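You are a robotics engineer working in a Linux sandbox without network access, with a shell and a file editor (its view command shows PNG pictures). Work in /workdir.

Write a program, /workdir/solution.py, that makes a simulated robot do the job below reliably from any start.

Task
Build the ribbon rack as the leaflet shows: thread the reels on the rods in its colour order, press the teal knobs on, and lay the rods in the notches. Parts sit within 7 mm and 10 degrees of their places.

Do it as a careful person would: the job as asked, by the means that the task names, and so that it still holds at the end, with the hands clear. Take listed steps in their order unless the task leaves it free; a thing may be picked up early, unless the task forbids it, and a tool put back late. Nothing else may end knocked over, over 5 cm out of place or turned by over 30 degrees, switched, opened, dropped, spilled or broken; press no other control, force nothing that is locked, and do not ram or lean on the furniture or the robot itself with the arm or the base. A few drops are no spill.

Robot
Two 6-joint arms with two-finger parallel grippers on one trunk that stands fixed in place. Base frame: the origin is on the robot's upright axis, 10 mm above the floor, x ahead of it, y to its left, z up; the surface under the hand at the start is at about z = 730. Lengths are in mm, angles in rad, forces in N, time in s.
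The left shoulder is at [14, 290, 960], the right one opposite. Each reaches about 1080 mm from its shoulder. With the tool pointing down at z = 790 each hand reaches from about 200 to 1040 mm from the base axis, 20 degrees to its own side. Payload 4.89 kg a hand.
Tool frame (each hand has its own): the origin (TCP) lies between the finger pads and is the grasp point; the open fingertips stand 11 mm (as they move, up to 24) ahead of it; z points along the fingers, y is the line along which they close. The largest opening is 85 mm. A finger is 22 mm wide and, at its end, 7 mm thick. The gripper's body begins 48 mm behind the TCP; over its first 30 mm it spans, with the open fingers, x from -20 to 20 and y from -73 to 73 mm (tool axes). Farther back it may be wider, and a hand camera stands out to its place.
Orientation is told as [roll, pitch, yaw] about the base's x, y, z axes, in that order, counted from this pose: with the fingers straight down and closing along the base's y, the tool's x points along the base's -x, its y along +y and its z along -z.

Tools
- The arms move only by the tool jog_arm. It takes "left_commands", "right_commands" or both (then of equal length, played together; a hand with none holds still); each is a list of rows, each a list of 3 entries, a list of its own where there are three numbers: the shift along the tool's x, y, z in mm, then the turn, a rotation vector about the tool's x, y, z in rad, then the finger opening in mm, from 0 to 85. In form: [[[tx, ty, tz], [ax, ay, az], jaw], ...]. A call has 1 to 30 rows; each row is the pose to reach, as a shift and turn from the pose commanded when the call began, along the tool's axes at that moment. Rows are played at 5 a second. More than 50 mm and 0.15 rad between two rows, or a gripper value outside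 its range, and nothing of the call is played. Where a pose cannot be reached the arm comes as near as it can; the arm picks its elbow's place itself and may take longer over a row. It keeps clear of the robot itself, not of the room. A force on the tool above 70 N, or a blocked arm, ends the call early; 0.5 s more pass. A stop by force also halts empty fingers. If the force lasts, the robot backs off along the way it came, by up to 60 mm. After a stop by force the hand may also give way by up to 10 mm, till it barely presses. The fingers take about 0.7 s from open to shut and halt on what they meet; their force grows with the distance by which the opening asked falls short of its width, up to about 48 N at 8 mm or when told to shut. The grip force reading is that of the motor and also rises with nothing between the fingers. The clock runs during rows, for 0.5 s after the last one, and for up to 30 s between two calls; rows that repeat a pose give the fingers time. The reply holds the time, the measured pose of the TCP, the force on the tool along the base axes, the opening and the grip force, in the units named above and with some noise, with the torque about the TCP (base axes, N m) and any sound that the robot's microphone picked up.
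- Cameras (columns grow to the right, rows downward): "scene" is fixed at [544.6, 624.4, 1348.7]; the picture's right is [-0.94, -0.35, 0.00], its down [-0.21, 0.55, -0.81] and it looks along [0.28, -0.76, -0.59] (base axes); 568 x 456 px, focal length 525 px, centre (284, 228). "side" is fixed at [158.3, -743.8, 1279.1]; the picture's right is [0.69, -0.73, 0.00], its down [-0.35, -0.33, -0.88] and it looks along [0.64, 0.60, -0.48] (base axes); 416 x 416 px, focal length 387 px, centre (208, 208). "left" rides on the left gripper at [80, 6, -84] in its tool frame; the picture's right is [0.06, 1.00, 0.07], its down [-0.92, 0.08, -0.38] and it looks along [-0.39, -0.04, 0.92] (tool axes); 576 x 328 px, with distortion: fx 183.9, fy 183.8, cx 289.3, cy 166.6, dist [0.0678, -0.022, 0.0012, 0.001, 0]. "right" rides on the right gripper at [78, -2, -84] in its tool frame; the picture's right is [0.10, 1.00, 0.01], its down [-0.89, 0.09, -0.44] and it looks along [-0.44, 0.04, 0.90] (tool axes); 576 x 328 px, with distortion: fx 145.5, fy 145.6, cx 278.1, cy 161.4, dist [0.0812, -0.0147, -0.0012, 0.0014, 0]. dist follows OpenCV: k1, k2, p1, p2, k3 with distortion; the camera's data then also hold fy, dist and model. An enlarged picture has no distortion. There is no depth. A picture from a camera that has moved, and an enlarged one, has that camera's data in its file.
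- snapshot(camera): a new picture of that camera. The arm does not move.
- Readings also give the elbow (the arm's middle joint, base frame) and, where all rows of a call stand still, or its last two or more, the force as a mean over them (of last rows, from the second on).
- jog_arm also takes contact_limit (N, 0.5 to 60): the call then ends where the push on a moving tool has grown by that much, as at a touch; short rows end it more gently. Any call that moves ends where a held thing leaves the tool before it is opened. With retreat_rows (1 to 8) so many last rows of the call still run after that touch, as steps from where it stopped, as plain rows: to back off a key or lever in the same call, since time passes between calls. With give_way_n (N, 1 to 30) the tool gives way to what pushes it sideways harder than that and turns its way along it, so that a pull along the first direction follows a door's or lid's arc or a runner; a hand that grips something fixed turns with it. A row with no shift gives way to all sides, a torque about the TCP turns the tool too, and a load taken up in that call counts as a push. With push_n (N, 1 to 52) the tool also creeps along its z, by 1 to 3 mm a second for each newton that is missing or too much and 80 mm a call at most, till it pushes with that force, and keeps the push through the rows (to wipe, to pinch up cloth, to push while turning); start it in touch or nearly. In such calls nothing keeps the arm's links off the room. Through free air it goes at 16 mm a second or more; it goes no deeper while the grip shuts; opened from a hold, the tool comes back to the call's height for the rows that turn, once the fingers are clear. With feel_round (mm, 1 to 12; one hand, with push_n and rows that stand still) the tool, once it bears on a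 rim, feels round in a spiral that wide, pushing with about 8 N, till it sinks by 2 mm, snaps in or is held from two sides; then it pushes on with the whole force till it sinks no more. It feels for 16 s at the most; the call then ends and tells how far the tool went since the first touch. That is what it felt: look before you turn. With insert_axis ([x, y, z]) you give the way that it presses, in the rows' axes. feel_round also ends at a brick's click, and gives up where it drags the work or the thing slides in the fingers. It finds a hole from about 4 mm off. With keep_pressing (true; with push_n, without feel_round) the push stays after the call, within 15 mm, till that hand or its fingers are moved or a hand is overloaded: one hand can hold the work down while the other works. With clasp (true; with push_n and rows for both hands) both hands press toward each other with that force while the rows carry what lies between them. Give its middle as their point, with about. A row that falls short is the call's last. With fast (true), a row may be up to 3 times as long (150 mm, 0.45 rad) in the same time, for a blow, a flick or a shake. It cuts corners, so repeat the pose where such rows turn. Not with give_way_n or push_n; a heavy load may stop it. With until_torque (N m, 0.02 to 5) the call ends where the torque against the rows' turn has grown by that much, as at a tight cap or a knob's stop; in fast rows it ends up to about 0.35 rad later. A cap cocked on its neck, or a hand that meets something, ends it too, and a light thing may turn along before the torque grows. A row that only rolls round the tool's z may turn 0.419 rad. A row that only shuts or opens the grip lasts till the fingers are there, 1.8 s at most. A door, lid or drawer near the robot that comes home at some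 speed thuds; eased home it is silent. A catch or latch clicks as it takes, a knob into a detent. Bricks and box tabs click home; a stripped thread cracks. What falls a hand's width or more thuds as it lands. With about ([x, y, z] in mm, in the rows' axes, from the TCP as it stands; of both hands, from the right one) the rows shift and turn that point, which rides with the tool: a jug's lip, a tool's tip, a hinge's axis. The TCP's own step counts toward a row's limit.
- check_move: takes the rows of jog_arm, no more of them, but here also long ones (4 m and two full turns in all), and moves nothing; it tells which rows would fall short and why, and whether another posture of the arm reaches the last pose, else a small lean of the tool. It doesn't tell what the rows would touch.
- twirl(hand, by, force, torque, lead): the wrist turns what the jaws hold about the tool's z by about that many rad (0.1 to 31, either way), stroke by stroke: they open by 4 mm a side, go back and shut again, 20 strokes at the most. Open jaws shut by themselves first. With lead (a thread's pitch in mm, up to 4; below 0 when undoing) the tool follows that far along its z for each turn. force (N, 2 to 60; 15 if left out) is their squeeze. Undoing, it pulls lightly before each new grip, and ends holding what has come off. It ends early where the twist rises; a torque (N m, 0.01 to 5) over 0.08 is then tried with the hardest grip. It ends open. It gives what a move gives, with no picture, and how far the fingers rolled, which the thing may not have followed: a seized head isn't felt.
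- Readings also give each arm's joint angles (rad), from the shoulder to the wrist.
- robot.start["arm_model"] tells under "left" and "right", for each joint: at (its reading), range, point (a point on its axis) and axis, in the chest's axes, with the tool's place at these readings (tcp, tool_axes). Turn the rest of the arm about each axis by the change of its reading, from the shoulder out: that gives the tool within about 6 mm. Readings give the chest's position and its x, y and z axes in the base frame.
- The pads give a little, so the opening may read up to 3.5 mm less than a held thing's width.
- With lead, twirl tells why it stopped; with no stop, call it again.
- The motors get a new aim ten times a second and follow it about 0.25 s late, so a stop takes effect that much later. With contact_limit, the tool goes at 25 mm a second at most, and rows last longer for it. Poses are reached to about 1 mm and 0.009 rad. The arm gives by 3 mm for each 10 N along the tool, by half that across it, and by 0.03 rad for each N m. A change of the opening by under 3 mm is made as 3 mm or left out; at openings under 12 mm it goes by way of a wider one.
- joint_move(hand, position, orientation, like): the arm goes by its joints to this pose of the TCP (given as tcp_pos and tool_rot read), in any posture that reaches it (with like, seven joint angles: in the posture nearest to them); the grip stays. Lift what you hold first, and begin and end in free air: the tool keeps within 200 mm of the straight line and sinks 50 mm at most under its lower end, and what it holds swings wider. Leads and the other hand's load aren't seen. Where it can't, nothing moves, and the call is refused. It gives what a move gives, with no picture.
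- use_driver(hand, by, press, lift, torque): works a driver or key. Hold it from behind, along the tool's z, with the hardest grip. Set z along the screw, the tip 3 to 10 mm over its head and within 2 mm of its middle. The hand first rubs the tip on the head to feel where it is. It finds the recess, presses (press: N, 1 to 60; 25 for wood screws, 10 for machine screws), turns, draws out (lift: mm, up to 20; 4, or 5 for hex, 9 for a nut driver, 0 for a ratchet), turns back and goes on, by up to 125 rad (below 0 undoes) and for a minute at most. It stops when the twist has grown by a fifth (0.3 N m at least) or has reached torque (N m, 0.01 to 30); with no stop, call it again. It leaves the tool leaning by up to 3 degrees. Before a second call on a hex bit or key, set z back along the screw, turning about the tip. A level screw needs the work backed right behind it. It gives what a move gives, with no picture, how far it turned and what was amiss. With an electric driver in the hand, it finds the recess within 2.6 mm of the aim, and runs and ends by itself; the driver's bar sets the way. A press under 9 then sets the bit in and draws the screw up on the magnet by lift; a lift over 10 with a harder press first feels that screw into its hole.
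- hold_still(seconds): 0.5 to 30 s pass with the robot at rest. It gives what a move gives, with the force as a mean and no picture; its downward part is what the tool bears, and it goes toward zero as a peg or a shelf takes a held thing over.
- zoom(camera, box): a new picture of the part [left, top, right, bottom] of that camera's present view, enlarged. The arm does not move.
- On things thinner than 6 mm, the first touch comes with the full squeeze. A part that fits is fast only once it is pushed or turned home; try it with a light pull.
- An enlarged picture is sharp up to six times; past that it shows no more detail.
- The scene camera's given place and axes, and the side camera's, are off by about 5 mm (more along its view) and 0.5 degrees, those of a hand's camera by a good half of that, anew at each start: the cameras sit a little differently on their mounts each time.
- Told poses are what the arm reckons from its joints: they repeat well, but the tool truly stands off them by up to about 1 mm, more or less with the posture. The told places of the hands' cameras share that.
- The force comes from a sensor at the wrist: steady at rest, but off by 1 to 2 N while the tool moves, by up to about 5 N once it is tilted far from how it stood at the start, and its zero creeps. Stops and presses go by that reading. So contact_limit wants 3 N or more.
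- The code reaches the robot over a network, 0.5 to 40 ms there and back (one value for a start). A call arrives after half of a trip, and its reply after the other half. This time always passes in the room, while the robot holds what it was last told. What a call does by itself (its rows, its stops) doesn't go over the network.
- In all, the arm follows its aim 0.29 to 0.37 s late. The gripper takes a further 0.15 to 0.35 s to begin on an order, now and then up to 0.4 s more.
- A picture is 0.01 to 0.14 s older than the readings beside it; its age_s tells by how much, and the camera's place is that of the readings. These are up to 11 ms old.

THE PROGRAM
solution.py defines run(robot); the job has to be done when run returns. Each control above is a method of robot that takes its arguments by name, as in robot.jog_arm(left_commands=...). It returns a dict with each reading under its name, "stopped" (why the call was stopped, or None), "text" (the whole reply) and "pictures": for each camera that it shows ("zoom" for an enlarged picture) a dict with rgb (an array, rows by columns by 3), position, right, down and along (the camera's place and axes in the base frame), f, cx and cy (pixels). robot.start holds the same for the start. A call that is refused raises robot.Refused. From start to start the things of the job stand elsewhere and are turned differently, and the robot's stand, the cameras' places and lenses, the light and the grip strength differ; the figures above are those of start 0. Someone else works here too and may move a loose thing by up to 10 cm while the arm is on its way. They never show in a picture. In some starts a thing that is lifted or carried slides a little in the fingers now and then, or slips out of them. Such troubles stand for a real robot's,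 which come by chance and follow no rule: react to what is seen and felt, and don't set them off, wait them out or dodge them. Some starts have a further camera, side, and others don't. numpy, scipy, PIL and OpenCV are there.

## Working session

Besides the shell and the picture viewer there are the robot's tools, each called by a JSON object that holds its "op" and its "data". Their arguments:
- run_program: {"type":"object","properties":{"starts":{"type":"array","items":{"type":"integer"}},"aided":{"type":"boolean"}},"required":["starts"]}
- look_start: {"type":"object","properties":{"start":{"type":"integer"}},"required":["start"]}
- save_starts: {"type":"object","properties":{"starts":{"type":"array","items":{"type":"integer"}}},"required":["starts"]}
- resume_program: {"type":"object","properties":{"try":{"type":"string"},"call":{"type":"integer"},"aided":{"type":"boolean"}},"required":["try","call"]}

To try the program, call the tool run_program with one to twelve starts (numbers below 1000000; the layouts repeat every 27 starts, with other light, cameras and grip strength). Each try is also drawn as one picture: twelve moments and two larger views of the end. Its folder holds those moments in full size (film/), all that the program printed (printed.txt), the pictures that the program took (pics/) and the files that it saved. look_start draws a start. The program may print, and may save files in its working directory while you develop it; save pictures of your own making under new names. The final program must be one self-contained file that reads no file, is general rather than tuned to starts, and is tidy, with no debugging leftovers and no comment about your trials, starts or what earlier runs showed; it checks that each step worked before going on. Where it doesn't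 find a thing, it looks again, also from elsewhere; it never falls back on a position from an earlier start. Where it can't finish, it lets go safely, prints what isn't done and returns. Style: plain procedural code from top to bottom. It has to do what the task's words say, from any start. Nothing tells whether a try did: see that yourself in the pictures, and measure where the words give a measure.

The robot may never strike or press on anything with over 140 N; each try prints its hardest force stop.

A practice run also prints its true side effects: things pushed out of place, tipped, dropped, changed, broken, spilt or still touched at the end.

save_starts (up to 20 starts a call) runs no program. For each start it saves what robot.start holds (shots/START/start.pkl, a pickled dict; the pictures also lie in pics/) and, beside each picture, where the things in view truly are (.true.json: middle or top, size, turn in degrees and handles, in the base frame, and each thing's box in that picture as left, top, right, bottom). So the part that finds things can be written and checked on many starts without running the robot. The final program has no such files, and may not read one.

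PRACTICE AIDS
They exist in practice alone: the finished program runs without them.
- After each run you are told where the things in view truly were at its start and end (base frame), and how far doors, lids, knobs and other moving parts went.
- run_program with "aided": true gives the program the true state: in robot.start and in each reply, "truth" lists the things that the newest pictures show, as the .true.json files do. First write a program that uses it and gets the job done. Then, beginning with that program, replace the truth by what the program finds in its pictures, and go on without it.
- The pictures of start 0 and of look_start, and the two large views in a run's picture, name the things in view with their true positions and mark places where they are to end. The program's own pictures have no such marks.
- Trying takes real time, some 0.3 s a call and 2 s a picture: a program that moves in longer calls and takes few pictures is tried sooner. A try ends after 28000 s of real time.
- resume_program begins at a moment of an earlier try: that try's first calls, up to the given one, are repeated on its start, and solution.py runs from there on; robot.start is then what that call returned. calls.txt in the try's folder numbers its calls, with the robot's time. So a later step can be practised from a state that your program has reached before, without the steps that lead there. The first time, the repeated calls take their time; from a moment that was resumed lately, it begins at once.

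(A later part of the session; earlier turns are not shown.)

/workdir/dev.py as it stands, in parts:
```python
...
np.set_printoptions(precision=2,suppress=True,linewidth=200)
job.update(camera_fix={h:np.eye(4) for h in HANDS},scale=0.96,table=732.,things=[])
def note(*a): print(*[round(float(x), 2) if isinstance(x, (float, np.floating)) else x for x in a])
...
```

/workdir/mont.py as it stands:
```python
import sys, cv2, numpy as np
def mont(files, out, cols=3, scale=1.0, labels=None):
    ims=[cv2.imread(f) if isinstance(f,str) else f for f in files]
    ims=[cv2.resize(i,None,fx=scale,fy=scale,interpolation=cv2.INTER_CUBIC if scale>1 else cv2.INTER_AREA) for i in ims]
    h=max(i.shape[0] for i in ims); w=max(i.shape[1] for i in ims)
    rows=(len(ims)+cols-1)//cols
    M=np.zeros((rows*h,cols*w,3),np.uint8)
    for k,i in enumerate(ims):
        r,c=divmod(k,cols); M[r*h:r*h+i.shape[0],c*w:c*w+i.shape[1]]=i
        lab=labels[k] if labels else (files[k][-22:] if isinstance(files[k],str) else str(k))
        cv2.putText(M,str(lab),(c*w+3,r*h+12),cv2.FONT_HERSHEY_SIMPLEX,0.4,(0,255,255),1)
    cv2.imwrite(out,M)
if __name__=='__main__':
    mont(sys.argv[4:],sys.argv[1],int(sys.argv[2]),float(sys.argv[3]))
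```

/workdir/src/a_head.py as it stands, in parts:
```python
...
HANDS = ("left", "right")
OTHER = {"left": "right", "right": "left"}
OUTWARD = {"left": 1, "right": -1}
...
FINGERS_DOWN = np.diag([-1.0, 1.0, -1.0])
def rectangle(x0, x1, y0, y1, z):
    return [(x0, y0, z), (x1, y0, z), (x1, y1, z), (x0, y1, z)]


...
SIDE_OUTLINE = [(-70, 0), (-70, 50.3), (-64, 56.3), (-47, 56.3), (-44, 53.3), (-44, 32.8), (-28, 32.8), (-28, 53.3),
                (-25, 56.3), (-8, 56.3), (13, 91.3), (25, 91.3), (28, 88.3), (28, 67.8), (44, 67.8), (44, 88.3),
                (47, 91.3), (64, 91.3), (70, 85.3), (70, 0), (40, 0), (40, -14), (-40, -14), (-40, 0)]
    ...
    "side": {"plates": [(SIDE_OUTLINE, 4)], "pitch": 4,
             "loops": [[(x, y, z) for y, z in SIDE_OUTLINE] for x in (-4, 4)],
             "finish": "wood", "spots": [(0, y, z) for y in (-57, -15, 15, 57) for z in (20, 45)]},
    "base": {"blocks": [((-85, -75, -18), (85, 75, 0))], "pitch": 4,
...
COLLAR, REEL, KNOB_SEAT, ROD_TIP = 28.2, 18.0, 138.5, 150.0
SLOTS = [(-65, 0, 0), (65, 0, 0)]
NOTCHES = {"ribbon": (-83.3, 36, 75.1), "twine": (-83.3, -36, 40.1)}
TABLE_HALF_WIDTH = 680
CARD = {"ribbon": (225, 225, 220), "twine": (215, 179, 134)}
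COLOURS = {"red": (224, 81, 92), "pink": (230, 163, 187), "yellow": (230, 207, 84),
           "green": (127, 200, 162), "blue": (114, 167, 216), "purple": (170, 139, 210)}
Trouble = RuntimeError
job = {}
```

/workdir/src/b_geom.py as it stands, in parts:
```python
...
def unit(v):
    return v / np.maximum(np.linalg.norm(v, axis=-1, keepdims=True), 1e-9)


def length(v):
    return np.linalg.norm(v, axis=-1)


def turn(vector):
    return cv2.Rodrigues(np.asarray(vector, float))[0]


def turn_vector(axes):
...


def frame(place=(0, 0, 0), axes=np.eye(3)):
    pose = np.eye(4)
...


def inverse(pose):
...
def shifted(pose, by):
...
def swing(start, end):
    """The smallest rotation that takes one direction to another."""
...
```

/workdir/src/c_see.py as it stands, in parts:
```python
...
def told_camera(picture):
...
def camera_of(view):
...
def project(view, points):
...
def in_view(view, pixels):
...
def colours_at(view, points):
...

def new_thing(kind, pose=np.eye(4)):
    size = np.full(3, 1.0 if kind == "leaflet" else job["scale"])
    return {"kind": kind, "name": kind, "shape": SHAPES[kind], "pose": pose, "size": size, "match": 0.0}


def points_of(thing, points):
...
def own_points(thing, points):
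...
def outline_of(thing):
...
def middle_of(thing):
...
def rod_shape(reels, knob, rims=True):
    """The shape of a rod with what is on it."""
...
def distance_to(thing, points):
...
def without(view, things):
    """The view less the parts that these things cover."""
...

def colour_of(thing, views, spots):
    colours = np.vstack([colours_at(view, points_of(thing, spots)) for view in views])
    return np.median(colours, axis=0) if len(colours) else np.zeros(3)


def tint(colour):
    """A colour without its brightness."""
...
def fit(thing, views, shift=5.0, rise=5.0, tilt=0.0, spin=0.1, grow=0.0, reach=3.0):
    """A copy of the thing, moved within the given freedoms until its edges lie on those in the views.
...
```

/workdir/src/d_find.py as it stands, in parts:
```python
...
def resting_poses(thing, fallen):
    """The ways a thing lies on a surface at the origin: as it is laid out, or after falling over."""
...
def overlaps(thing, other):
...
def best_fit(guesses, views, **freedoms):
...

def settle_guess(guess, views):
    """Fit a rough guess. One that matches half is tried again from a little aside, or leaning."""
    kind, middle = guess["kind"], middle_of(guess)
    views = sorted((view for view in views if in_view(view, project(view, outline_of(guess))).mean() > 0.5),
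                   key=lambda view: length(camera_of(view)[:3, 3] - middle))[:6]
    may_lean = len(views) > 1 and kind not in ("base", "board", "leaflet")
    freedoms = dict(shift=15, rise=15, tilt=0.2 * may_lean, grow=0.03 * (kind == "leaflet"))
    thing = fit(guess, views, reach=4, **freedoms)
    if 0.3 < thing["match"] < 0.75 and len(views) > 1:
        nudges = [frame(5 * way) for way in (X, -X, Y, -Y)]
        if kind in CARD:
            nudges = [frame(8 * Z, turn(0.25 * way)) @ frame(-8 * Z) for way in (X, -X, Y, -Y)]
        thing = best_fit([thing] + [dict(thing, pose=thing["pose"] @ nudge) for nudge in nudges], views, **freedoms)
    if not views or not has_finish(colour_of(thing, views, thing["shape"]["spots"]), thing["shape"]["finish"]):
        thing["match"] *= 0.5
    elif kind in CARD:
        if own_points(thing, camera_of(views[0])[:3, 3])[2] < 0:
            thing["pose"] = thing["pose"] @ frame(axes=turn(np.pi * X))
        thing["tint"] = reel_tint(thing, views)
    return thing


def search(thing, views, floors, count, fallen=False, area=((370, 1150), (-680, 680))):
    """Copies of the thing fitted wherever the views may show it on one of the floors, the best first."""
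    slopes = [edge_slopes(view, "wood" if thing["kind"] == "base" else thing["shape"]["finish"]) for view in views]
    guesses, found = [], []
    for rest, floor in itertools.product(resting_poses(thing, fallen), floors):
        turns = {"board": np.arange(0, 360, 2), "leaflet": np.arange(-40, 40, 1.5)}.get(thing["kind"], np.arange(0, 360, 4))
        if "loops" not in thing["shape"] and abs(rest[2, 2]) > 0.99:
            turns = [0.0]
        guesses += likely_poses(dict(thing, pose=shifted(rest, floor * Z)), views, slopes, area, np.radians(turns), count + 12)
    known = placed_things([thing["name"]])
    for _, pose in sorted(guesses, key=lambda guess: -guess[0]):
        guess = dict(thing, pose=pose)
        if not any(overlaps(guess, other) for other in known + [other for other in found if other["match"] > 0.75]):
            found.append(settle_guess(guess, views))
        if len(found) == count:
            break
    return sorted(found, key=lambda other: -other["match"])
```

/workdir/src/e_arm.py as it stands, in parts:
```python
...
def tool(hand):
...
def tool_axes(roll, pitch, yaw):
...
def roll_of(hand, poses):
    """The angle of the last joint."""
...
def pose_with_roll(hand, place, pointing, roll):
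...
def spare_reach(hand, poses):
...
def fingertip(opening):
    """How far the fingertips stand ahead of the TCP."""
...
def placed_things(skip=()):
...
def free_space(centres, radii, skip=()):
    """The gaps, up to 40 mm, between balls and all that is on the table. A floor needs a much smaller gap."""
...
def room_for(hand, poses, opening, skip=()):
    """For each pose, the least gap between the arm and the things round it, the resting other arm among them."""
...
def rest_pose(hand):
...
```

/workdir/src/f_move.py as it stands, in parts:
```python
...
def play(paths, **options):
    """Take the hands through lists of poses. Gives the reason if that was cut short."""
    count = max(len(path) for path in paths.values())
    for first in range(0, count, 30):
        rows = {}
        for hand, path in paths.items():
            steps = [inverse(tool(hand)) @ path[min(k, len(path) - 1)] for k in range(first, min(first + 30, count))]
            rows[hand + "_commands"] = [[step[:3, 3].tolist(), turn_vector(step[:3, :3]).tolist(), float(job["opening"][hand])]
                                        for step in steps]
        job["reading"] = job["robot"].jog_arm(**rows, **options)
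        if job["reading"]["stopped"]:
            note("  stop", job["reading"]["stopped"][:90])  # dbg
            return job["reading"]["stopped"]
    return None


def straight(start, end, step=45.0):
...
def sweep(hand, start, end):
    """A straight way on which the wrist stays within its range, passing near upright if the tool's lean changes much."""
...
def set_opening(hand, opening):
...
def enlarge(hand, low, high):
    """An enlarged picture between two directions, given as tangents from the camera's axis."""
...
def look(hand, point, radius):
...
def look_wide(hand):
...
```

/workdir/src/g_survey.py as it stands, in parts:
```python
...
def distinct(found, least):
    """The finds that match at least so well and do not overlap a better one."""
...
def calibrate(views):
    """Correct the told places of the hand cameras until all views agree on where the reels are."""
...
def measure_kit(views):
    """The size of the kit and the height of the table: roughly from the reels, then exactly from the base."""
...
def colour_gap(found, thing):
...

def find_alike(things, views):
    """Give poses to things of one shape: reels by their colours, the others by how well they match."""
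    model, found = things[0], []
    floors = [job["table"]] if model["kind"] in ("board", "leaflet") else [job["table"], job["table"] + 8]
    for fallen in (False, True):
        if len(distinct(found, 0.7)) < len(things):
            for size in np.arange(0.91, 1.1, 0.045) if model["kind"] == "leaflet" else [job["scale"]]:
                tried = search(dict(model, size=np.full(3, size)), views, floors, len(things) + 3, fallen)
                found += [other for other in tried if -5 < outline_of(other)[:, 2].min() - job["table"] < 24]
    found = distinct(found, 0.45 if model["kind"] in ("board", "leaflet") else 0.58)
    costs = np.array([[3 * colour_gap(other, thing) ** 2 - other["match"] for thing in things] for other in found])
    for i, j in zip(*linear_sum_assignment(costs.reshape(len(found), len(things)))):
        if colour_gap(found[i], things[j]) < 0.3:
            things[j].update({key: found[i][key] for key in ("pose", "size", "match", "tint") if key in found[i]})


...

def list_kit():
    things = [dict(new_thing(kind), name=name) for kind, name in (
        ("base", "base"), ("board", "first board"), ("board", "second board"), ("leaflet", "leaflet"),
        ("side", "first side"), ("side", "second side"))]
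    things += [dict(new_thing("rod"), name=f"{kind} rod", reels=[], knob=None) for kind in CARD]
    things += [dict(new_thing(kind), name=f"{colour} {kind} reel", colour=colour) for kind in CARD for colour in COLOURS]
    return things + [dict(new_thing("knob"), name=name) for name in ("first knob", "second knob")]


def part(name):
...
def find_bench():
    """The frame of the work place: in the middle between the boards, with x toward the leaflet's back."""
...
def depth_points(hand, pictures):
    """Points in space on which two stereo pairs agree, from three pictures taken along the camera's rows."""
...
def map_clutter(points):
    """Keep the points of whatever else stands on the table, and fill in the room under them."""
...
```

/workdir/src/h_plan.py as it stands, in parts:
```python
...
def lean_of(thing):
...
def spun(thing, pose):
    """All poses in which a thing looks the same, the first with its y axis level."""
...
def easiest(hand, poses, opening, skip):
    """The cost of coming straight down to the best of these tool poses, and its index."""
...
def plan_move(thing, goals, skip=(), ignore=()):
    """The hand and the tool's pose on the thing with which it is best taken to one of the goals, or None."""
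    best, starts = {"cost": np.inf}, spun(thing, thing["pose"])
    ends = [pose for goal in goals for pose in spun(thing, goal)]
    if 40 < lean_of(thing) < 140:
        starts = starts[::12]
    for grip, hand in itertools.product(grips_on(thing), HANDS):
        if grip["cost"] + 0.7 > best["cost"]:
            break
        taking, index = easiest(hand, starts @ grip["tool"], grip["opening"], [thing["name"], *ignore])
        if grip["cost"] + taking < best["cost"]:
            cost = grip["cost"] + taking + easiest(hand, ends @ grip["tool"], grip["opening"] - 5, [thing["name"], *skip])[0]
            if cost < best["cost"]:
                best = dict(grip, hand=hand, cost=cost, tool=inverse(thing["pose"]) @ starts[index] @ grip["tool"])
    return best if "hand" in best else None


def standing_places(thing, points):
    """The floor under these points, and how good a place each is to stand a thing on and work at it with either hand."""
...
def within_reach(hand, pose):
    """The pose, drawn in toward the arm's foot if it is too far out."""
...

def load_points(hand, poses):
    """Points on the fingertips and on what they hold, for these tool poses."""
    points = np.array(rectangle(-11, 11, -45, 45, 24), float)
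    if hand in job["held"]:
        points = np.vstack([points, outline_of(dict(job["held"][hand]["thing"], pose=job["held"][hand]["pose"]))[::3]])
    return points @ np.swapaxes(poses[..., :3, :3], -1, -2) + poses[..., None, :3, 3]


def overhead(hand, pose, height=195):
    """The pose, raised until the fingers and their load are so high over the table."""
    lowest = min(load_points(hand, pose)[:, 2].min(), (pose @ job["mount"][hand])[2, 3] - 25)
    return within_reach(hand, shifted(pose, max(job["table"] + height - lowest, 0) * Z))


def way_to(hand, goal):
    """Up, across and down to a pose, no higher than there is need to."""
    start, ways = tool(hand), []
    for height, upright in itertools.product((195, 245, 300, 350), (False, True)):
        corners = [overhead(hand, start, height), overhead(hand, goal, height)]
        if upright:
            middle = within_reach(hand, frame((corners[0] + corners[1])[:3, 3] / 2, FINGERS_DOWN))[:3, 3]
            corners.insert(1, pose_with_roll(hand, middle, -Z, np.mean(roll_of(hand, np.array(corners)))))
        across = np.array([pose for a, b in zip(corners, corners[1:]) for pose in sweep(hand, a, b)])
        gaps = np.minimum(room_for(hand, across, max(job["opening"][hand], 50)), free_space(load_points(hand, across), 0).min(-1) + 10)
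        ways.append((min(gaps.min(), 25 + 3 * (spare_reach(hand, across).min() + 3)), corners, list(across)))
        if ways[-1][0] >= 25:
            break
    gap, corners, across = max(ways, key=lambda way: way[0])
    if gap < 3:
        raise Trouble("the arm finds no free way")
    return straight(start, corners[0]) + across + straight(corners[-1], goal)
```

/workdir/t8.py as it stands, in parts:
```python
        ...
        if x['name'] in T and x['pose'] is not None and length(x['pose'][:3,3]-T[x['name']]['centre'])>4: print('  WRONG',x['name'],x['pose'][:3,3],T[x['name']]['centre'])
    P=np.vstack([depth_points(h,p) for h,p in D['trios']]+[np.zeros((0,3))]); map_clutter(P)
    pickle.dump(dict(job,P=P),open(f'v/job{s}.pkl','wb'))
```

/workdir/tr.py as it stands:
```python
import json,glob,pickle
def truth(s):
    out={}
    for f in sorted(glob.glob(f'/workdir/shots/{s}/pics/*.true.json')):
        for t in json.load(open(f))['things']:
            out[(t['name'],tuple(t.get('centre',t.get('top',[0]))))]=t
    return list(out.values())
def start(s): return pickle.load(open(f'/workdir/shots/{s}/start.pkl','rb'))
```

```bash
cd /workdir && python - <<'E'
import re
def sub(f,a,b):
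    s=open(f).read(); assert s.count(a)==1,(f,a,s.count(a)); open(f,'w').write(s.replace(a,b))
# head
sub('src/a_head.py','''             "loops": [[(x, y, z) for y, z in SIDE_OUTLINE] for x in (-4, 4)],
''','''             "loops": [[(x, y, z) for y, z in SIDE_OUTLINE] for x in (-4, 4)] + [[(-4, y, z), (4, y, z)] for y, z in SIDE_OUTLINE],
''')
sub('src/a_head.py','TABLE_HALF_WIDTH = 680\n','''LEAFLET_ROWS = {"ribbon": (71.6, 95), "twine": (27.5, 45)}
TABLE_HALF_WIDTH = 680
WHOLE_TABLE = np.array([(370, 1150), (-680, 680)])
''')
sub('src/d_find.py','area=((370, 1150), (-680, 680))','area=WHOLE_TABLE')
sub('src/d_find.py','''def settle_guess(guess, views):
    """Fit a rough guess. One that matches half is tried again from a little aside, or leaning."""
    kind, middle = guess["kind"], middle_of(guess)
    views = sorted((view for view in views if in_view(view, project(view, outline_of(guess))).mean() > 0.5),
                   key=lambda view: length(camera_of(view)[:3, 3] - middle))[:6]
''','''def nearest_views(thing, views, share=0.5):
    showing = [view for view in views if in_view(view, project(view, outline_of(thing))).mean() > share]
    return sorted(showing, key=lambda view: length(camera_of(view)[:3, 3] - middle_of(thing)))[:6]


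def settle_guess(guess, views):
    """Fit a rough guess. One that matches half is tried again from a little aside, or leaning."""
    kind, views = guess["kind"], nearest_views(guess, views)
''')
# survey
s=open('src/g_survey.py').read()
a=s.index('def find_alike'); b=s.index('def list_kit')
s=s[:a]+'''def find_alike(things, views, area):
    """Give poses to things of one shape: reels by their colours, the others by how well they match."""
    model, found = things[0], []
    floors = [job["table"]] if model["kind"] in ("board", "leaflet") else job["table"] + np.array([0, 8, 17])
    for fallen in (False, True):
        if len(distinct(found, 0.7)) < len(things):
            for size in np.arange(0.91, 1.1, 0.045) if model["kind"] == "leaflet" else [job["scale"]]:
                tried = search(dict(model, size=np.full(3, size)), views, floors, len(things) + 4, fallen, area)
                found += [other for other in tried if -5 < outline_of(other)[:, 2].min() - job["table"] < 32]
    found = distinct(found, 0.45 if model["kind"] in ("board", "leaflet") else 0.58)
    found = [other for other in found if not any(overlaps(other, known) for known in placed_things())]
    costs = np.array([[3 * colour_gap(other, thing) ** 2 - other["match"] for thing in things] for other in found])
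    for i, j in zip(*linear_sum_assignment(costs.reshape(len(found), len(things)))):
        if colour_gap(found[i], things[j]) < 0.3:
            things[j].update({key: found[i][key] for key in ("pose", "size", "match", "tint") if key in found[i]})


def take_stock(views, area=WHOLE_TABLE, doubted=None):
    """Find the parts in the area that are missing or have moved. Only the doubted one loses its place if it isn't seen."""
    former = {}
    for thing in placed_things():
        middle = middle_of(thing)[:2]
        if thing["kind"] not in ("board", "leaflet") and "seat" not in thing and all(middle > area[:, 0]) and all(middle < area[:, 1]):
            found = settle_guess(thing, [unhidden(view, thing) for view in nearest_views(thing, views)])
            if found["match"] > 0.6 and colour_gap(found, thing) < 0.3:
                relocate(thing, found["pose"])
            else:
                former[thing["name"]], thing["pose"] = thing["pose"], None
    missing = [thing for thing in job["things"] if thing["pose"] is None and thing is not job["held"].get("thing")]
    for _, alike in itertools.groupby(missing, key=lambda thing: id(thing["shape"])):
        tall = [thing for thing in placed_things() if thing["kind"] in ("side", "rod")]
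        find_alike(list(alike), [without(view, tall) for view in views], area)
    note("stock", [(t["name"], None if t["pose"] is None else (round(float(t["match"]), 2), t["pose"][:3, 3].round().tolist(), round(lean_of(t)))) for t in missing])  # dbg
    for thing in missing:
        relocate(thing, former.get(thing["name"]) if thing["pose"] is None and thing is not doubted else thing["pose"])


def relocate(thing, pose):
    """Note a new pose. What sits in the base goes with it."""
    thing["pose"] = pose
    for other in job["things"]:
        if "seat" in other and part("base")["pose"] is not None:
            other["pose"] = part("base")["pose"] @ other["seat"]


'''+s[b:]
s+='''

def contrasts(colours):
    """How the tints of a set of colours differ from each other, whatever the light and however faint they are."""
    tints = tint(colours) - tint(colours).mean(0)
    return tints / max(np.linalg.norm(tints), 1e-6)


def read_row(drawing, view, kind):
    """The colours of one row of reels in the leaflet's drawing, from the rod's head on, or None if they are unclear."""
    cell = np.array(list(itertools.product(np.linspace(93.1, 100.1, 15), np.linspace(*LEAFLET_ROWS[kind], 30), [0])))
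    seen = contrasts([colours_at(view, points_of(drawing, cell + 12.2 * k * X)).mean(0) for k in range(len(COLOURS))])
    known = dict(zip(COLOURS, contrasts(list(COLOURS.values()))))
    ranked = sorted((((seen - [known[name] for name in order]) ** 2).sum(), order) for order in itertools.permutations(COLOURS))
    return ranked[0][1] if ranked[0][0] < 0.5 * ranked[1][0] else None


def read_leaflet(views):
    """The colour order of each rod, as most of the views that show the drawing from above read it."""
    leaflet = part("leaflet")
    drawing = dict(leaflet, shape={"loops": leaflet["shape"]["loops"][1:], "pitch": 3})
    guesses = [dict(drawing, pose=drawing["pose"] @ frame((x, y, 0))) for x in range(-16, 17, 4) for y in (-4, 0, 4)]
    drawing = best_fit(guesses, nearest_views(drawing, views, 0.99)[:3], shift=8, rise=8, spin=0.01, grow=0.02)
    for kind in CARD:
        orders = [read_row(drawing, view, kind) for view in nearest_views(drawing, views, 0.99)]
        orders = [order for order in orders if order]
        order = max(orders, key=orders.count, default=None)
        note("leaflet", drawing["match"], kind, order, orders.count(order), len(orders))  # dbg
        if orders.count(order) <= max(1, len(orders) / 2):
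            raise Trouble("the leaflet can't be read")
        part(f"{kind} rod")["order"] = [f"{colour} {kind} reel" for colour in order]
'''
open('src/g_survey.py','w').write(s)
sub('src/c_see.py','''def colour_of(''','''def unhidden(view, thing):
    """The view less the parts that other things may hide of this one."""
    eye = camera_of(view)[:3, 3]
    others = [other for other in placed_things([thing["name"]]) if other["kind"] not in ("board", "base", "leaflet")]
    return without(view, [other for other in others if length(outline_of(other) - eye).min() < length(middle_of(thing) - eye)
                          and not (other["kind"] == "rod" and length(own_points(other, middle_of(thing))[:2]) < 4)])


def colour_of(''')
# planner
sub('src/h_plan.py','best = dict(grip, hand=hand, cost=cost, tool=inverse(thing["pose"]) @ starts[index] @ grip["tool"])','best = dict(grip, hand=hand, cost=cost, start=starts[index])')
s=open('src/h_plan.py').read()
a=s.index('def load_points')
s=s[:a]+'''def load_points(hand, poses):
    """Points on the fingertips and on what they hold, for these tool poses."""
    points = np.array(rectangle(-11, 11, -45, 45, 24), float)
    if job["held"].get("hand") == hand:
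        points = np.vstack([points, outline_of(dict(job["held"]["thing"], pose=job["held"]["pose"]))[::3]])
    return points @ np.swapaxes(poses[..., :3, :3], -1, -2) + poses[..., None, :3, 3]


def upward(hand, pose, rise):
    return [within_reach(hand, step) for step in straight(pose, shifted(pose, rise * Z), 35)]


def climb(hand, pose, height):
    """The way up from a pose until the fingers, their load and the camera are so high over the table."""
    lowest = min(load_points(hand, pose)[:, 2].min(), (pose @ job["mount"][hand])[2, 3] - 25)
    return upward(hand, pose, max(job["table"] + height - lowest, 0))


def way_to(hand, goal):
    """Up, across and down to a pose, no higher than there is need to."""
    ways = []
    for height, upright in itertools.product((195, 245, 300, 350), (False, True)):
        up, down = climb(hand, tool(hand), height), climb(hand, goal, height)[::-1]
        corners = [up[-1], down[0]]
        if upright:
            middle = within_reach(hand, frame((up[-1] + down[0])[:3, 3] / 2, FINGERS_DOWN))[:3, 3]
            corners.insert(1, pose_with_roll(hand, middle, -Z, np.mean(roll_of(hand, np.array(corners)))))
        across = np.array([pose for a, b in zip(corners, corners[1:]) for pose in sweep(hand, a, b)])
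        gaps = np.minimum(room_for(hand, across, max(job["opening"][hand], 50)), free_space(load_points(hand, across), 0).min(-1) + 10)
        ways.append((min(gaps.min(), 25 + 3 * (spare_reach(hand, across).min() + 3)), up + list(across) + down))
        if ways[-1][0] >= 25:
            break
    gap, path = max(ways, key=lambda way: way[0])
    if gap < 3:
        raise Trouble("the arm finds no free way")
    return [pose for a, b in zip([tool(hand)] + path, path + [goal]) for pose in straight(a, b)]
'''
open('src/h_plan.py','w').write(s)
E
cat > src/i_hand.py <<'E'


# ---------------------------------------------------------------- handling

def load():
    """The held thing, where it is now."""
    return dict(job["held"]["thing"], pose=tool(job["held"]["hand"]) @ job["held"]["pose"])


def move(hand, path, **options):
    """Move one hand and see that it keeps its load. Tells whether a touch that was allowed ended the move."""
    stop, held = play({hand: path}, **options), job["held"]
    if stop and "left the tool" in stop:
        play({hand: 4 * [tool(hand)]})
    if held and job["reading"][held["hand"] + "_width"] < 3:
        held["thing"]["pose"] = load()["pose"]
        job.update(held={}, doubted=held["thing"])
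        raise Trouble(f"the {held['thing']['name']} slipped out of the fingers")
    if stop and not options:
        raise Trouble(stop)
    return bool(stop)


def park(hand):
    if length((tool(hand) - rest_pose(hand))[:3, 3]) > 10:
        move(hand, way_to(hand, rest_pose(hand)))


def travel(hand, goal):
    park(OTHER[hand])
    move(hand, way_to(hand, goal) + [goal])


def adjust(hand, goal):
    """Go to a pose nearby as exactly as the arm can."""
    for _ in range(4):
        move(hand, straight(tool(hand), goal, 20) + [goal])
        if length((tool(hand) - goal)[:2, 3]) < 0.3:
            break


def lower(hand, goal, step=5.0):
    """Go slowly to a pose. Tells whether something was touched on the way."""
    return move(hand, straight(tool(hand), goal, step), contact_limit=5)


def push_down(hand, force, **options):
    move(hand, 4 * [tool(hand)], push_n=force, insert_axis=(-tool(hand)[2, :3]).tolist(), **options)


def look_at(hand, thing):
    middle = middle_of(thing)
    return unhidden(look(hand, middle, length(outline_of(thing) - middle).max() + 12), thing)


def check_place(hand, thing):
    """See that a thing is where it is thought to be, and note its place exactly."""
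    job["doubted"] = thing
    view = without(look_at(hand, thing), [load()] if job["held"] else [])
    found = fit(thing, [view], shift=4, rise=0.2, spin=0.05)
    note("  place", thing["name"], found["match"], (found["pose"] - thing["pose"])[:3, 3])  # dbg
    keep("place", view, thing, found)  # dbg
    if found["match"] < 0.5:
        raise Trouble(f"the {thing['name']} is not where it was expected")
    relocate(thing, found["pose"])


def check_load(hand):
    """See how the held thing sits in the fingers."""
    held, thing = job["held"], load()
    view = look_at(hand, thing)
    found = fit(thing, [view], shift=1, rise=1, tilt=0.02, spin=0.02)
    if found["match"] < 0.65:
        slips = [frame((x, 0, z), turn(angle * Y)) for x in (-8, -4, 0, 4, 8) for z in (-3, 1, 5, 9) for angle in (-0.25, 0, 0.25)]
        guesses = [dict(thing, pose=tool(hand) @ slip @ held["pose"]) for slip in slips]
        slipped = best_fit(guesses, [view], shift=3, rise=3, tilt=0.1)
        found = slipped if slipped["match"] > found["match"] + 0.1 else found
    note("  load", thing["name"], found["match"], (inverse(tool(hand)) @ found["pose"] - held["pose"])[:3, 3], np.degrees(turn_vector((inverse(tool(hand)) @ found["pose"] @ inverse(held["pose"]))[:3, :3])))  # dbg
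    keep("load", view, thing, found)  # dbg
    if found["match"] > 0.4:
        held["pose"] = inverse(tool(hand)) @ found["pose"]


def tool_for(goal, height=0.0):
    """The tool's pose, turned no more than is needed, that holds its load so high over the goal."""
    now = load()
    if now["kind"] != "side":
        goal = frame(goal[:3, 3], swing(now["pose"][:3, 2], goal[:3, 2]) @ now["pose"][:3, :3])
    return shifted(goal, height * Z) @ inverse(job["held"]["pose"])


def best_end(goals, skip):
    """Of all the poses that the goals allow the held thing, the one that is easiest to reach, or None."""
    held = job["held"]
    ends = [pose for goal in goals for pose in spun(held["thing"], goal)]
    index = easiest(held["hand"], ends @ inverse(held["pose"]), held["opening"] - 5, skip)[1]
    return None if index is None else ends[index]


def carry_over(goals, skip, height):
    """Bring the held thing so high over the best of the goals, and give that one."""
    hand, end = job["held"]["hand"], best_end(goals, skip)
    if end is None:
        raise Trouble(f"there is no room to put the {load()['name']} in its place")
    travel(hand, upward(hand, end @ inverse(job["held"]["pose"]), height)[-1])
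    check_load(hand)
    return end


def let_go(hand):
    held = job["held"]
    held["thing"]["pose"] = load()["pose"]
    job.update(held={}, doubted=held["thing"])
    set_opening(hand, held["opening"] - 5)
    move(hand, straight(tool(hand), shifted(tool(hand), 20 * Z), 10) + upward(hand, shifted(tool(hand), 20 * Z), 75))


def grasp(thing, grip):
    hand = grip["hand"]
    note("take", thing["name"], hand, grip["cost"], thing["pose"][:3, 3], lean_of(thing), np.degrees(np.arctan2(grip["tool"][0, 2], -grip["tool"][2, 2])))  # dbg
    thing["pose"], job["opening"][hand], job["doubted"] = grip["start"], grip["opening"], thing
    travel(hand, upward(hand, thing["pose"] @ grip["tool"], 100)[-1])
    for height in (25, 0):
        check_place(hand, thing)
        if lower(hand, shifted(thing["pose"] @ grip["tool"], height * Z)):
            if (tool(hand) - thing["pose"] @ grip["tool"])[2, 3] > 2.5:
                raise Trouble(f"the fingers met something beside the {thing['name']}")
    width = set_opening(hand, 0)
    note("  width", width, grip["width"], (tool(hand) - thing["pose"] @ grip["tool"])[:3, 3])  # dbg
    if abs(width + 1 - grip["width"]) > 4:
        set_opening(hand, grip["opening"])
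        raise Trouble(f"the fingers missed the {thing['name']}")
    thing["pose"], job["held"] = None, dict(grip, thing=thing, pose=inverse(grip["tool"]))
    move(hand, straight(tool(hand), shifted(tool(hand), 22 * Z), 8))


def take_up(thing, goals, skip=()):
    """Get the thing into a hand that can bring it to one of the goals, and give that hand."""
    if job["held"] and (job["held"]["thing"] is not thing or best_end(goals, skip) is None):
        set_down()
    for _ in range(5):
        if job["held"]:
            return job["held"]["hand"]
        grip = plan_move(locate(thing), goals, skip)
        if grip:
            grasp(thing, grip)
        else:
            make_room(thing)
    raise Trouble(f"the {thing['name']} can't be gripped")


def resting_goals(thing, fallen):
    turns = range(0, 360, 45) if fallen or thing["kind"] == "side" else [0]
    return [frame(point, turn(np.radians(angle) * Z)) @ resting_poses(thing, fallen)[0]
            for point, merit in free_places(thing) for angle in turns]


def set_down():
    """Put the held thing on a free place, upright if the grip allows it."""
    hand, thing = job["held"]["hand"], job["held"]["thing"]
    goals = resting_goals(thing, False)
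    end = carry_over(goals if best_end(goals, ()) is not None else resting_goals(thing, True), (), 35)
    if not lower(hand, tool_for(end, 5)):
        lower(hand, tool_for(end, -10), 1.0)
    note("  down", (load()["pose"] - end)[:3, 3], job["reading"][hand + "_wrist_force"])  # dbg
    let_go(hand)
    thing["pose"] = frame([*thing["pose"][:2, 3], end[2, 3]], end[:3, :3])
    check_place(hand, thing)


def make_room(thing):
    """Where no grip serves: shift the thing to a free place, or else the nearest part that can be shifted."""
    loose = [other for other in placed_things() if other["kind"] not in ("base", "board", "leaflet") and "seat" not in other]
    for other in sorted(loose, key=lambda other: distance_to(thing, outline_of(other)).min() - 99 * (other is thing))[:5]:
        for fallen in (False, True) if lean_of(other) > 40 else (False,):
            grip = plan_move(other, resting_goals(other, fallen))
            if grip:
                grasp(other, grip)
                return set_down()
    raise Trouble(f"the {thing['name']} is out of the hands' reach")


# ---------------------------------------------------------------- looking over the table

def tour(with_depth):
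    """Wide views of the whole table from both hands, each time from other places, and points on what stands there."""
    views, rows = [], []
    job["tours"] += 1
    aside = 25 * np.sin(2.1 * (job["tours"] - 1))
    for x, left, right, pitch, yaw in ((540, 410, -160, 0, 0), (540, 160, -410, 0, 0), (790, 160, -410, -0.25, 0),
                                       (790, 410, -160, -0.25, 0), (690, 300, -300, 0, -1.9), (690, 300, -300, -0.45, 0),
                                       (690, 300, -300, 0, 1.9), (600, 170, -170, -1.0, 0)):
        move_both({hand: frame((x - aside, y, 1075), tool_axes(0.3 * OUTWARD[hand] * (abs(y) > 400), pitch, yaw))
                   for hand, y in zip(HANDS, (left, right))})
        views += [look_wide(hand) for hand in HANDS]
        if with_depth and left != -right:
            rows += [(hand, []) for hand in HANDS]
            for step in np.array([0, 20, 30]) * -np.sign(left + right):
                if step:
                    move_both({hand: shifted(tool(hand), step * (tool(hand) @ job["mount"][hand])[:3, 0]) for hand in HANDS})
                for hand, row in rows[-2:]:
                    row.append(enlarge(hand, (-1.2, -0.75), (1.2, 0.6)))
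    move_both({hand: rest_pose(hand) for hand in HANDS})
    keep_tour(views, rows)  # dbg
    return views, rows


def move_both(goals):
    stop = play({hand: sweep(hand, tool(hand), goal) + [goal] for hand, goal in goals.items()})
    if stop:
        raise Trouble(stop)


def survey():
    """Find the kit and whatever else is on the table, and read the leaflet."""
    job.update(things=[], camera_fix={hand: np.eye(4) for hand in HANDS}, scale=0.96, table=732.0)
    move_both({hand: shifted(tool(hand), (1080 - tool(hand)[2, 3]) * Z) for hand in HANDS})
    views, rows = tour(with_depth=True)
    calibrate(views)
    measure_kit(views)
    job["things"] = list_kit()
    take_stock(views)
    for name in ("base", "first board", "second board", "leaflet"):
        if part(name)["pose"] is None:
            raise Trouble(f"the {name} is not in sight")
    find_bench()
    map_clutter(np.vstack([depth_points(hand, row) for hand, row in rows]))
    read_leaflet(views)


def search_table():
    if job["held"]:
        set_down()
    for hand in HANDS:
        park(hand)
        job["opening"][hand] = 85
    take_stock(tour(with_depth=False)[0])


def locate(thing):
    """The thing, searched for first if its place is unknown."""
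    if thing["pose"] is None:
        search_table()
    if thing["pose"] is None:
        raise Trouble(f"the {thing['name']} is nowhere to be seen")
    return thing


def vantage(hand, point, roll):
    """A pose from which the hand looks down on a point, as steeply as the arm's reach and the room allow, or None."""
    outward = unit((point - rest_pose(hand)[:3, 3] + 300 * X) * [1, 1, 0])
    for slope, height in itertools.product(np.arange(0, 1, 0.15), (235, 320)):
        pose = pose_with_roll(hand, point + height * (Z - slope * outward), unit(slope * outward - Z), roll)
        if spare_reach(hand, pose) > 5 and room_for(hand, pose, 85) > 25:
            return pose
    return None


def look_around(thing):
    """Look from three sides at where a thing was last known to be, and take stock there."""
    point = np.append(middle_of(thing)[:2], job["table"])
    hand, views = HANDS[int(point[1] < 0)], []
    for roll in (-2.0, 0.0, 2.0):
        pose = vantage(hand, point, roll)
        if pose is not None:
            travel(hand, pose)
            if not job["held"] and job["opening"][hand] < 85:
                set_opening(hand, 85)
            views.append(without(look_wide(hand), [load()] if job["held"] else []))
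    keep_around(views, thing)  # dbg
    take_stock(views, np.add.outer(point[:2], (-170, 170)), thing)
E
cat > src/j_steps.py <<'E'


# ---------------------------------------------------------------- the steps of the job

def off_by(thing, pose):
    """How far a thing is from a pose, in mm; a turn about a round thing's axis doesn't count."""
    if thing["pose"] is None:
        return np.inf
    points = rectangle(0, 0, -40, 40, 0) if thing["kind"] == "side" else [0 * Z, 2 * own_points(thing, middle_of(thing)) + 5 * Z]
    return length(points_of(thing, points) - points_of(dict(thing, pose=pose), points)).max()


def nearest_loose(kind, pose):
    loose = [thing for thing in job["things"] if thing["kind"] == kind and "seat" not in thing]
    return min(loose, key=lambda thing: 0 if thing is job["held"].get("thing") else off_by(thing, pose))


def on_rod(rod, height):
    return rod["pose"] @ frame(rod["size"] * height * Z)


def confirm(hand, thing, pose, slack):
    """After letting go, see that the thing has come to rest in this pose."""
    thing["pose"] = pose
    check_place(hand, thing)
    if off_by(thing, pose) > slack:
        raise Trouble(f"the {thing['name']} is not in its place")


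def join(rod, thing):
    """From now on the reel or knob is a part of the rod."""
    job["things"] = [other for other in job["things"] if other is not thing]
    rod.update({"knob": thing} if thing["kind"] == "knob" else {"reels": rod["reels"] + [thing]})
    rod["shape"], job["doubted"] = rod_shape(rod["reels"], rod["knob"]), rod


def stand_rod(kind, slack=2.0):
    """See to it that the rod stands on its head, with room round it, where both hands reach it."""
    rod = part(f"{kind} rod")
    if rod is not job["held"].get("thing"):
        merit = standing_places(rod, locate(rod)["pose"][None, :3, 3])[1][0]
        if lean_of(rod) < 3 and (rod["reels"] or merit > free_places(rod)[0][1] - slack):
            rod["pose"] = frame(rod["pose"][:3, 3])
            return rod
    take_up(rod, resting_goals(rod, False))
    set_down()
    if lean_of(rod) > 3:
        raise Trouble(f"the {kind} rod does not stand yet")
    return rod


def seat_side(slot):
    base = locate(part("base"))
    seat = frame(base["size"] * slot)
    side = nearest_loose("side", base["pose"] @ seat)
    if off_by(side, base["pose"] @ seat) > 3:
        hand = take_up(side, [base["pose"] @ seat])
        carry_over([base["pose"] @ seat], (), 75)
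        check_place(hand, base)
        adjust(hand, tool_for(base["pose"] @ seat, 19))
        lower(hand, tool_for(base["pose"] @ seat, -1.5), 1.5)
        note("  in", (load()["pose"] - base["pose"] @ seat)[:3, 3], job["reading"][hand + "_wrist_force"])  # dbg
        if off_by(load(), base["pose"] @ seat) > 3:
            push_down(hand, 10, feel_round=3)
            note("  felt", (load()["pose"] - base["pose"] @ seat)[:3, 3], job["reading"][hand + "_wrist_force"])  # dbg
        if (load()["pose"] - base["pose"])[2, 3] > 2.5:
            raise Trouble("the side did not go into its slot")
        let_go(hand)
        check_place(hand, base)
        confirm(hand, side, base["pose"] @ seat, 3)
    side["seat"] = seat


def find_hidden():
    """Look for the parts that the sides hid where they stood."""
    if len(placed_things()) < len(job["things"]):
        search_table()


def slip_on(thing, rod, start, end):
    """Take a reel or knob over the rod's tip and down between these heights on the rod, and let it go there."""
    hand = take_up(thing, [on_rod(rod, end)], [rod["name"]])
    carry_over([on_rod(rod, end)], [rod["name"]], start + 55 - end)
    check_place(hand, rod)
    adjust(hand, tool_for(on_rod(rod, start)))
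    if not lower(hand, tool_for(on_rod(rod, max(start - 18, end))), 2.0) and start - 18 > end:
        lower(hand, tool_for(on_rod(rod, end)))
    note("  on", (load()["pose"] - on_rod(rod, end))[:3, 3], job["reading"][hand + "_wrist_force"])  # dbg
    if own_points(rod, load()["pose"][:3, 3])[2] > start - 11:
        raise Trouble(f"the {thing['name']} did not go over the rod's tip")
    let_go(hand)
    return hand


def thread_reel(kind):
    rod = stand_rod(kind, slack=6.0)
    reel, height = part(rod["order"][len(rod["reels"])]), COLLAR + REEL * (len(rod["reels"]) + 0.5)
    if off_by(reel, on_rod(rod, height)) > 4:
        hand = slip_on(reel, rod, ROD_TIP + 15, max(95, height + 2))
        confirm(hand, reel, on_rod(rod, height), 4)
    join(rod, reel)


def press_knob(kind):
    rod = stand_rod(kind)
    knob = nearest_loose("knob", on_rod(rod, KNOB_SEAT))
    if off_by(knob, on_rod(rod, KNOB_SEAT)) > 4:
        job["snapped"] = False
        confirm(slip_on(knob, rod, ROD_TIP + 6, KNOB_SEAT + 2), knob, on_rod(rod, KNOB_SEAT + 1), 4)
    top = on_rod(rod, KNOB_SEAT + 28)
    top[:2, 3] = knob["pose"][:2, 3]
    poses = spun(knob, top) @ frame(fingertip(0) * Z, FINGERS_DOWN)
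    (cost, index), hand = min(((easiest(hand, poses, 0, [rod["name"], knob["name"]]), hand) for hand in HANDS),
                              key=lambda choice: choice[0][0] + length((tool(choice[1]) - top)[:3, 3]) / 100)
    if index is None:
        raise Trouble("no hand can press on the knob")
    job["opening"][hand] = 0
    travel(hand, shifted(poses[index], 40 * Z))
    check_place(hand, knob)
    adjust(hand, shifted(poses[index], 8 * Z))
    lower(hand, shifted(poses[index], -4 * Z), 1.5)
    for force in (15, 25, 37, 52):
        push_down(hand, force)
        note("  press", force, job["snapped"], (tool(hand) - poses[index])[:3, 3], job["reading"][hand + "_wrist_force"])  # dbg
        if job["snapped"]:
            break
    proud = (tool(hand) - poses[index])[2, 3]
    move(hand, upward(hand, tool(hand), 70))
    if not job["snapped"] and abs(proud) > 1.5:
        raise Trouble("the knob did not snap on")
    confirm(hand, knob, on_rod(rod, KNOB_SEAT), 4)
    join(rod, knob)


def lay_rod(kind):
    base, rod = locate(part("base")), part(f"{kind} rod")
    seat = frame(base["size"] * NOTCHES[kind], turn(np.pi / 2 * Y))
    if off_by(rod, base["pose"] @ seat) > 4.5:
        hand = take_up(rod, [base["pose"] @ seat])
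        carry_over([base["pose"] @ seat], (), 75)
        check_place(hand, base)
        adjust(hand, tool_for(base["pose"] @ seat, 38))
        check_load(hand)
        adjust(hand, tool_for(base["pose"] @ seat, 38))
        lower(hand, tool_for(base["pose"] @ seat, -1), 2.0)
        note("  laid", (load()["pose"] - base["pose"] @ seat)[:3, 3], job["reading"][hand + "_wrist_force"])  # dbg
        if off_by(load(), base["pose"] @ seat) > 6:
            raise Trouble(f"the {kind} rod did not go into its notches")
        let_go(hand)
        confirm(hand, rod, base["pose"] @ seat, 4.5)
    rod["seat"] = seat
E
cat > src/z_main.py <<'E'


def recover():
    """After a trouble: lift the hands clear, and see how things stand where it happened."""
    for hand in HANDS:
        move(hand, climb(hand, tool(hand), 195))
    if job["doubted"] and job["doubted"]["pose"] is not None:
        look_around(job["doubted"])


def attempt(step, *arguments):
    """Try a step until it has worked, five times at the most. Tells whether it has."""
    for count in range(5):
        try:
            note("STEP", step.__name__, arguments, count, "call", job.get("calls"))  # dbg
            keep_state(step, arguments, count)  # dbg
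            if count:
                recover()
            step(*arguments)
            return True
        except (Trouble, job["robot"].Refused) as trouble:
            note("TROUBLE", trouble)  # dbg
            print(f"Trouble: {trouble}")
    return False


def withdraw():
    """Put down whatever is held, and take both hands away from the work."""
    if job["held"]:
        set_down()
    for hand in HANDS:
        park(hand)


def run(robot):
    job.update(robot=robot, reading=robot.start, lens=robot.start["pictures"], opening={hand: 85 for hand in HANDS},
               held={}, doubted=None, snapped=False, tours=0, bench=np.eye(4), clutter=cKDTree(np.empty((0, 3))))
    job["mount"] = {hand: inverse(tool(hand)) @ told_camera(job["lens"][hand]) for hand in HANDS}
    steps = [("find the parts and read the leaflet", survey)]
    steps += [(f"stand the {kind} rod up", stand_rod, kind) for kind in CARD]
    steps += [(f"put side {k + 1} into its slot", seat_side, slot) for k, slot in enumerate(SLOTS)]
    steps += [("find the remaining parts", find_hidden)]
    steps += [(f"thread {kind} reel {k + 1}", thread_reel, kind) for kind in CARD for k in range(len(COLOURS))]
    steps += [(f"press a knob onto the {kind} rod", press_knob, kind) for kind in CARD]
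    steps += [(f"lay the {kind} rod into its notches", lay_rod, kind) for kind in CARD]
    steps = begin_debug(steps)  # dbg
    while steps and attempt(*steps[0][1:]):
        steps.pop(0)
    attempt(withdraw)
    print("Not done: " + "; ".join(step[0] for step in steps) if steps else "The ribbon rack is built.")
E
python - <<'E'
def sub(f,a,b):
    s=open(f).read(); assert s.count(a)==1,(f,a,s.count(a)); open(f,'w').write(s.replace(a,b))
sub('/workdir/src/f_move.py','''        if job["reading"]["stopped"]:
''','''        job["snapped"] |= "snap" in job["reading"]["text"]
        heard(job["reading"])  # dbg
        if job["reading"]["stopped"]:
''')
E
cat > dbg.py <<'E'


import pickle, os, time as _time
np.set_printoptions(precision=2, suppress=True, linewidth=200)
RESUME = None
_count = itertools.count()
def note(*a):
    a = [round(float(x), 2) if isinstance(x, (float, np.floating)) else x for x in a]
    with open("log.txt", "a") as f: print("%6.1f" % job.get("reading", {}).get("time", 0), *a, file=f)
def dump(name, what):
    pickle.dump(what, open(name + ".pkl", "wb"))
def _slim(v):
    return dict({k: x for k, x in v.items() if k not in ("tree", "pixels", "angles")}, rgb=cv2.imencode(".png", np.clip(v["rgb"], 0, 255).astype(np.uint8))[1], valid=cv2.imencode(".png", v["valid"].astype(np.uint8))[1])
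def _state():
    return {k: v for k, v in job.items() if k not in ("robot", "steps")}
def keep(tag, view, thing, found):
    with open("looks.pkl", "ab") as f: pickle.dump(dict(tag=tag, time=job["reading"]["time"], view=_slim(view), thing=thing, found=found, tool=tool(view["hand"])), f)
def keep_tour(views, rows):
    dump("tour%d" % job["tours"], dict(views=[_slim(v) for v in views], trios=rows, job=_state()))
def keep_around(views, thing):
    dump("around%d" % job["reading"]["time"], dict(views=[_slim(v) for v in views], name=thing["name"], job=_state()))
def keep_state(step, arguments, count):
    with open("states.pkl", "ab") as f: pickle.dump(dict(_state(), left=len(job["steps"]), lens=None), f)
def heard(r):
    for line in r["text"].split("\n"):
        if "heard" in line or "out of reach" in line: note("  !", line[:170])
class _Counting:
    def __init__(s, robot): s.r = robot; s.Refused = robot.Refused
    def __getattr__(s, n):
        def f(**k):
            job["calls"] = job.get("calls", 0) + 1
            return getattr(s.r, n)(**k)
        return f
def begin_debug(steps):
    job["robot"] = _Counting(job["robot"]); job["steps"] = steps
    return steps
E
./build.sh; df -h /workdir | tail -1; du -sh runs
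```

```text
1590 solution.py
/dev/vda        252G  3.0G   79G   4% /
1.4G	runs
```

```bash
cd /workdir && wc -l src/* && sed -i 's/^job.update(camera_fix={h:np.eye(4) for h in HANDS},scale=0.96,table=732.,things=\[\])/job.update(camera_fix={h:np.eye(4) for h in HANDS},scale=0.96,table=732.,things=[],held={})/' dev.py && sed -i 's/map_clutter(P)$/map_clutter(P); find_bench(); read_leaflet(V)/' t8.py && (python t8.py 3 17 > v/o1.txt 2>&1 & python t8.py 23 13 > v/o2.txt 2>&1; wait; cat v/o1.txt v/o2.txt)
```

```text
   66 src/a_head.py
  105 src/b_geom.py
  235 src/c_see.py
  133 src/d_find.py
  100 src/e_arm.py
   80 src/f_move.py
  188 src/g_survey.py
  175 src/h_plan.py
  271 src/i_hand.py
  151 src/j_steps.py
   50 src/z_main.py
 1554 total
calibrated 13 59 0.11 [-0.39 -1.1  -1.52  1.18  4.21 -2.64  0.2  -4.28  7.54  8.47  2.28  1.5 ]
kit 930.98 738.05 0.95
3 14 ba0 bo0 bo0 le0 si0 si0 ro0 ro0 ri0 ri0 ri0 ri0 ri0 ri0 tw0 tw0 tw0 tw0 tw0 tw0 kn0 kn0
  WRONG red ribbon reel [0. 0. 0.] [620.0, 410.0, 752.0]
  WRONG pink ribbon reel [0. 0. 0.] [562.0, -156.0, 747.0]
  WRONG yellow ribbon reel [0. 0. 0.] [621.0, -393.0, 755.0]
  WRONG blue ribbon reel [0. 0. 0.] [591.0, -290.0, 755.0]
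  WRONG purple ribbon reel [0. 0. 0.] [755.0, 158.0, 747.0]
  WRONG red twine reel [0. 0. 0.] [651.0, 328.0, 755.0]
  WRONG pink twine reel [0. 0. 0.] [619.0, -195.0, 755.0]
  WRONG yellow twine reel [0. 0. 0.] [586.0, 275.0, 755.0]
  WRONG green twine reel [0. 0. 0.] [542.0, 159.0, 755.0]
  WRONG blue twine reel [0. 0. 0.] [839.0, -318.0, 755.0]
  WRONG purple twine reel [0. 0. 0.] [754.0, -341.0, 755.0]
leaflet 0.09 ribbon None 0 0
Traceback (most recent call last):
  File "/workdir/t8.py", line 12, in <module>
    P=np.vstack([depth_points(h,p) for h,p in D['trios']]+[np.zeros((0,3))]); map_clutter(P); find_bench(); read_leaflet(V)
                                                                                                            ~~~~~~~~~~~~^^^
  File "/workdir/src/g_survey.py", line 187, in read_leaflet
    raise Trouble("the leaflet can't be read")
RuntimeError: the leaflet can't be read
calibrated 16 60 0.1 [-0.46 -1.4  -7.82  4.52 -0.89  2.78 -0.23 -2.1  -0.35  0.5  -0.95 -3.48]
kit 997.98 735.89 0.96
23 14 ba0 bo0 bo0 le0 si0 si0 ro0 ro0 ri0 ri0 ri0 ri0 ri0 ri0 tw0 tw0 tw0 tw0 tw0 tw0 kn0 kn0
  WRONG red ribbon reel [0. 0. 0.] [624.0, 377.0, 753.0]
  WRONG pink ribbon reel [0. 0. 0.] [733.0, -107.0, 753.0]
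  WRONG yellow ribbon reel [0. 0. 0.] [795.0, -11.0, 749.0]
  WRONG blue ribbon reel [0. 0. 0.] [657.0, -262.0, 753.0]
  WRONG purple ribbon reel [0. 0. 0.] [509.0, 397.0, 753.0]
  WRONG red twine reel [0. 0. 0.] [679.0, 486.0, 753.0]
  WRONG pink twine reel [0. 0. 0.] [619.0, -146.0, 753.0]
  WRONG yellow twine reel [0. 0. 0.] [579.0, 304.0, 753.0]
  WRONG green twine reel [0. 0. 0.] [756.0, -228.0, 753.0]
  WRONG blue twine reel [0. 0. 0.] [532.0, -116.0, 753.0]
  WRONG purple twine reel [0. 0. 0.] [663.0, 245.0, 745.0]
leaflet 0.09 ribbon None 0 0
Traceback (most recent call last):
  File "/workdir/t8.py", line 12, in <module>
    P=np.vstack([depth_points(h,p) for h,p in D['trios']]+[np.zeros((0,3))]); map_clutter(P); find_bench(); read_leaflet(V)
                                                                                                            ~~~~~~~~~~~~^^^
  File "/workdir/src/g_survey.py", line 187, in read_leaflet
    raise Trouble("the leaflet can't be read")
RuntimeError: the leaflet can't be read
```

```bash
cd /workdir && sed -i 's/def new_thing(kind, pose=np.eye(4)):/def new_thing(kind):/; s/"shape": SHAPES\[kind\], "pose": pose,/"shape": SHAPES[kind], "pose": None,/' src/c_see.py && (python t8.py 3 17 14 > v/o1.txt 2>&1 & python t8.py 23 13 2 > v/o2.txt 2>&1; wait; cat v/o1.txt v/o2.txt | grep -v calibrated | cut -c1-200)
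```

```text
kit 930.98 738.05 0.95
3 35 ba94 bo82 bo77 le61 si85 si80 ro88 ro87 ri90 ri97 ri91 ri96 ri90 ri97 tw89 tw82 tw86 tw92 tw92 tw88 kn95 kn91
leaflet 0.93 ribbon ('blue', 'red', 'yellow', 'purple', 'pink', 'green') 5 5
leaflet 0.93 twine ('pink', 'yellow', 'green', 'blue', 'purple', 'red') 5 5
kit 946.57 732.86 0.97
17 35 ba97 bo77 bo67 le60 si84 si84 ro89 ro88 ri89 ri95 ri92 ri91 ri89 ri92 tw92 tw81 tw81 tw90 tw91 tw86 kn92 kn89
leaflet 0.84 ribbon ('blue', 'red', 'yellow', 'purple', 'pink', 'green') 6 6
leaflet 0.84 twine ('pink', 'yellow', 'green', 'blue', 'purple', 'red') 6 6
kit 990.47 735.29 0.96
14 32 ba97 bo76 bo64 le67 si85 si83 ro91 ro84 ri93 ri92 ri92 ri90 ri83 ri91 tw95 tw84 tw67 tw88 tw85 tw72 kn86 kn74
leaflet 0.93 ribbon ('blue', 'red', 'yellow', 'purple', 'pink', 'green') 5 5
leaflet 0.93 twine ('pink', 'yellow', 'green', 'blue', 'purple', 'red') 5 5
kit 997.98 735.89 0.96
23 38 ba95 bo71 bo70 le71 si84 si80 ro87 ro81 ri89 ri90 ri84 ri96 ri90 ri93 tw91 tw81 tw85 tw91 tw81 tw90 kn93 kn92
leaflet 0.93 ribbon ('blue', 'red', 'yellow', 'purple', 'pink', 'green') 4 4
leaflet 0.93 twine ('pink', 'yellow', 'green', 'blue', 'purple', 'red') 4 4
kit 978.52 730.61 0.89
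13 31 ba92 bo66 bo62 le62 si85 si84 ro88 ro83 ri87 ri88 ri85 ri86 ri89 ri89 tw91 tw79 tw70 tw86 tw86 tw77 kn91 kn80
leaflet 0.93 ribbon ('blue', 'red', 'yellow', 'purple', 'pink', 'green') 6 6
leaflet 0.93 twine ('pink', 'yellow', 'green', 'blue', 'purple', 'red') 5 5
kit 1003.4 745.06 0.99
2 33 ba98 bo63 bo60 le70 si85 si82 ro91 ro90 ri91 ri94 ri90 ri86 ri94 ri91 tw94 tw85 tw82 tw94 tw77 tw90 kn93 kn89
leaflet 0.92 ribbon ('blue', 'red', 'yellow', 'purple', 'pink', 'green') 4 4
leaflet 0.92 twine ('pink', 'yellow', 'green', 'blue', 'purple', 'red') 4 4
```

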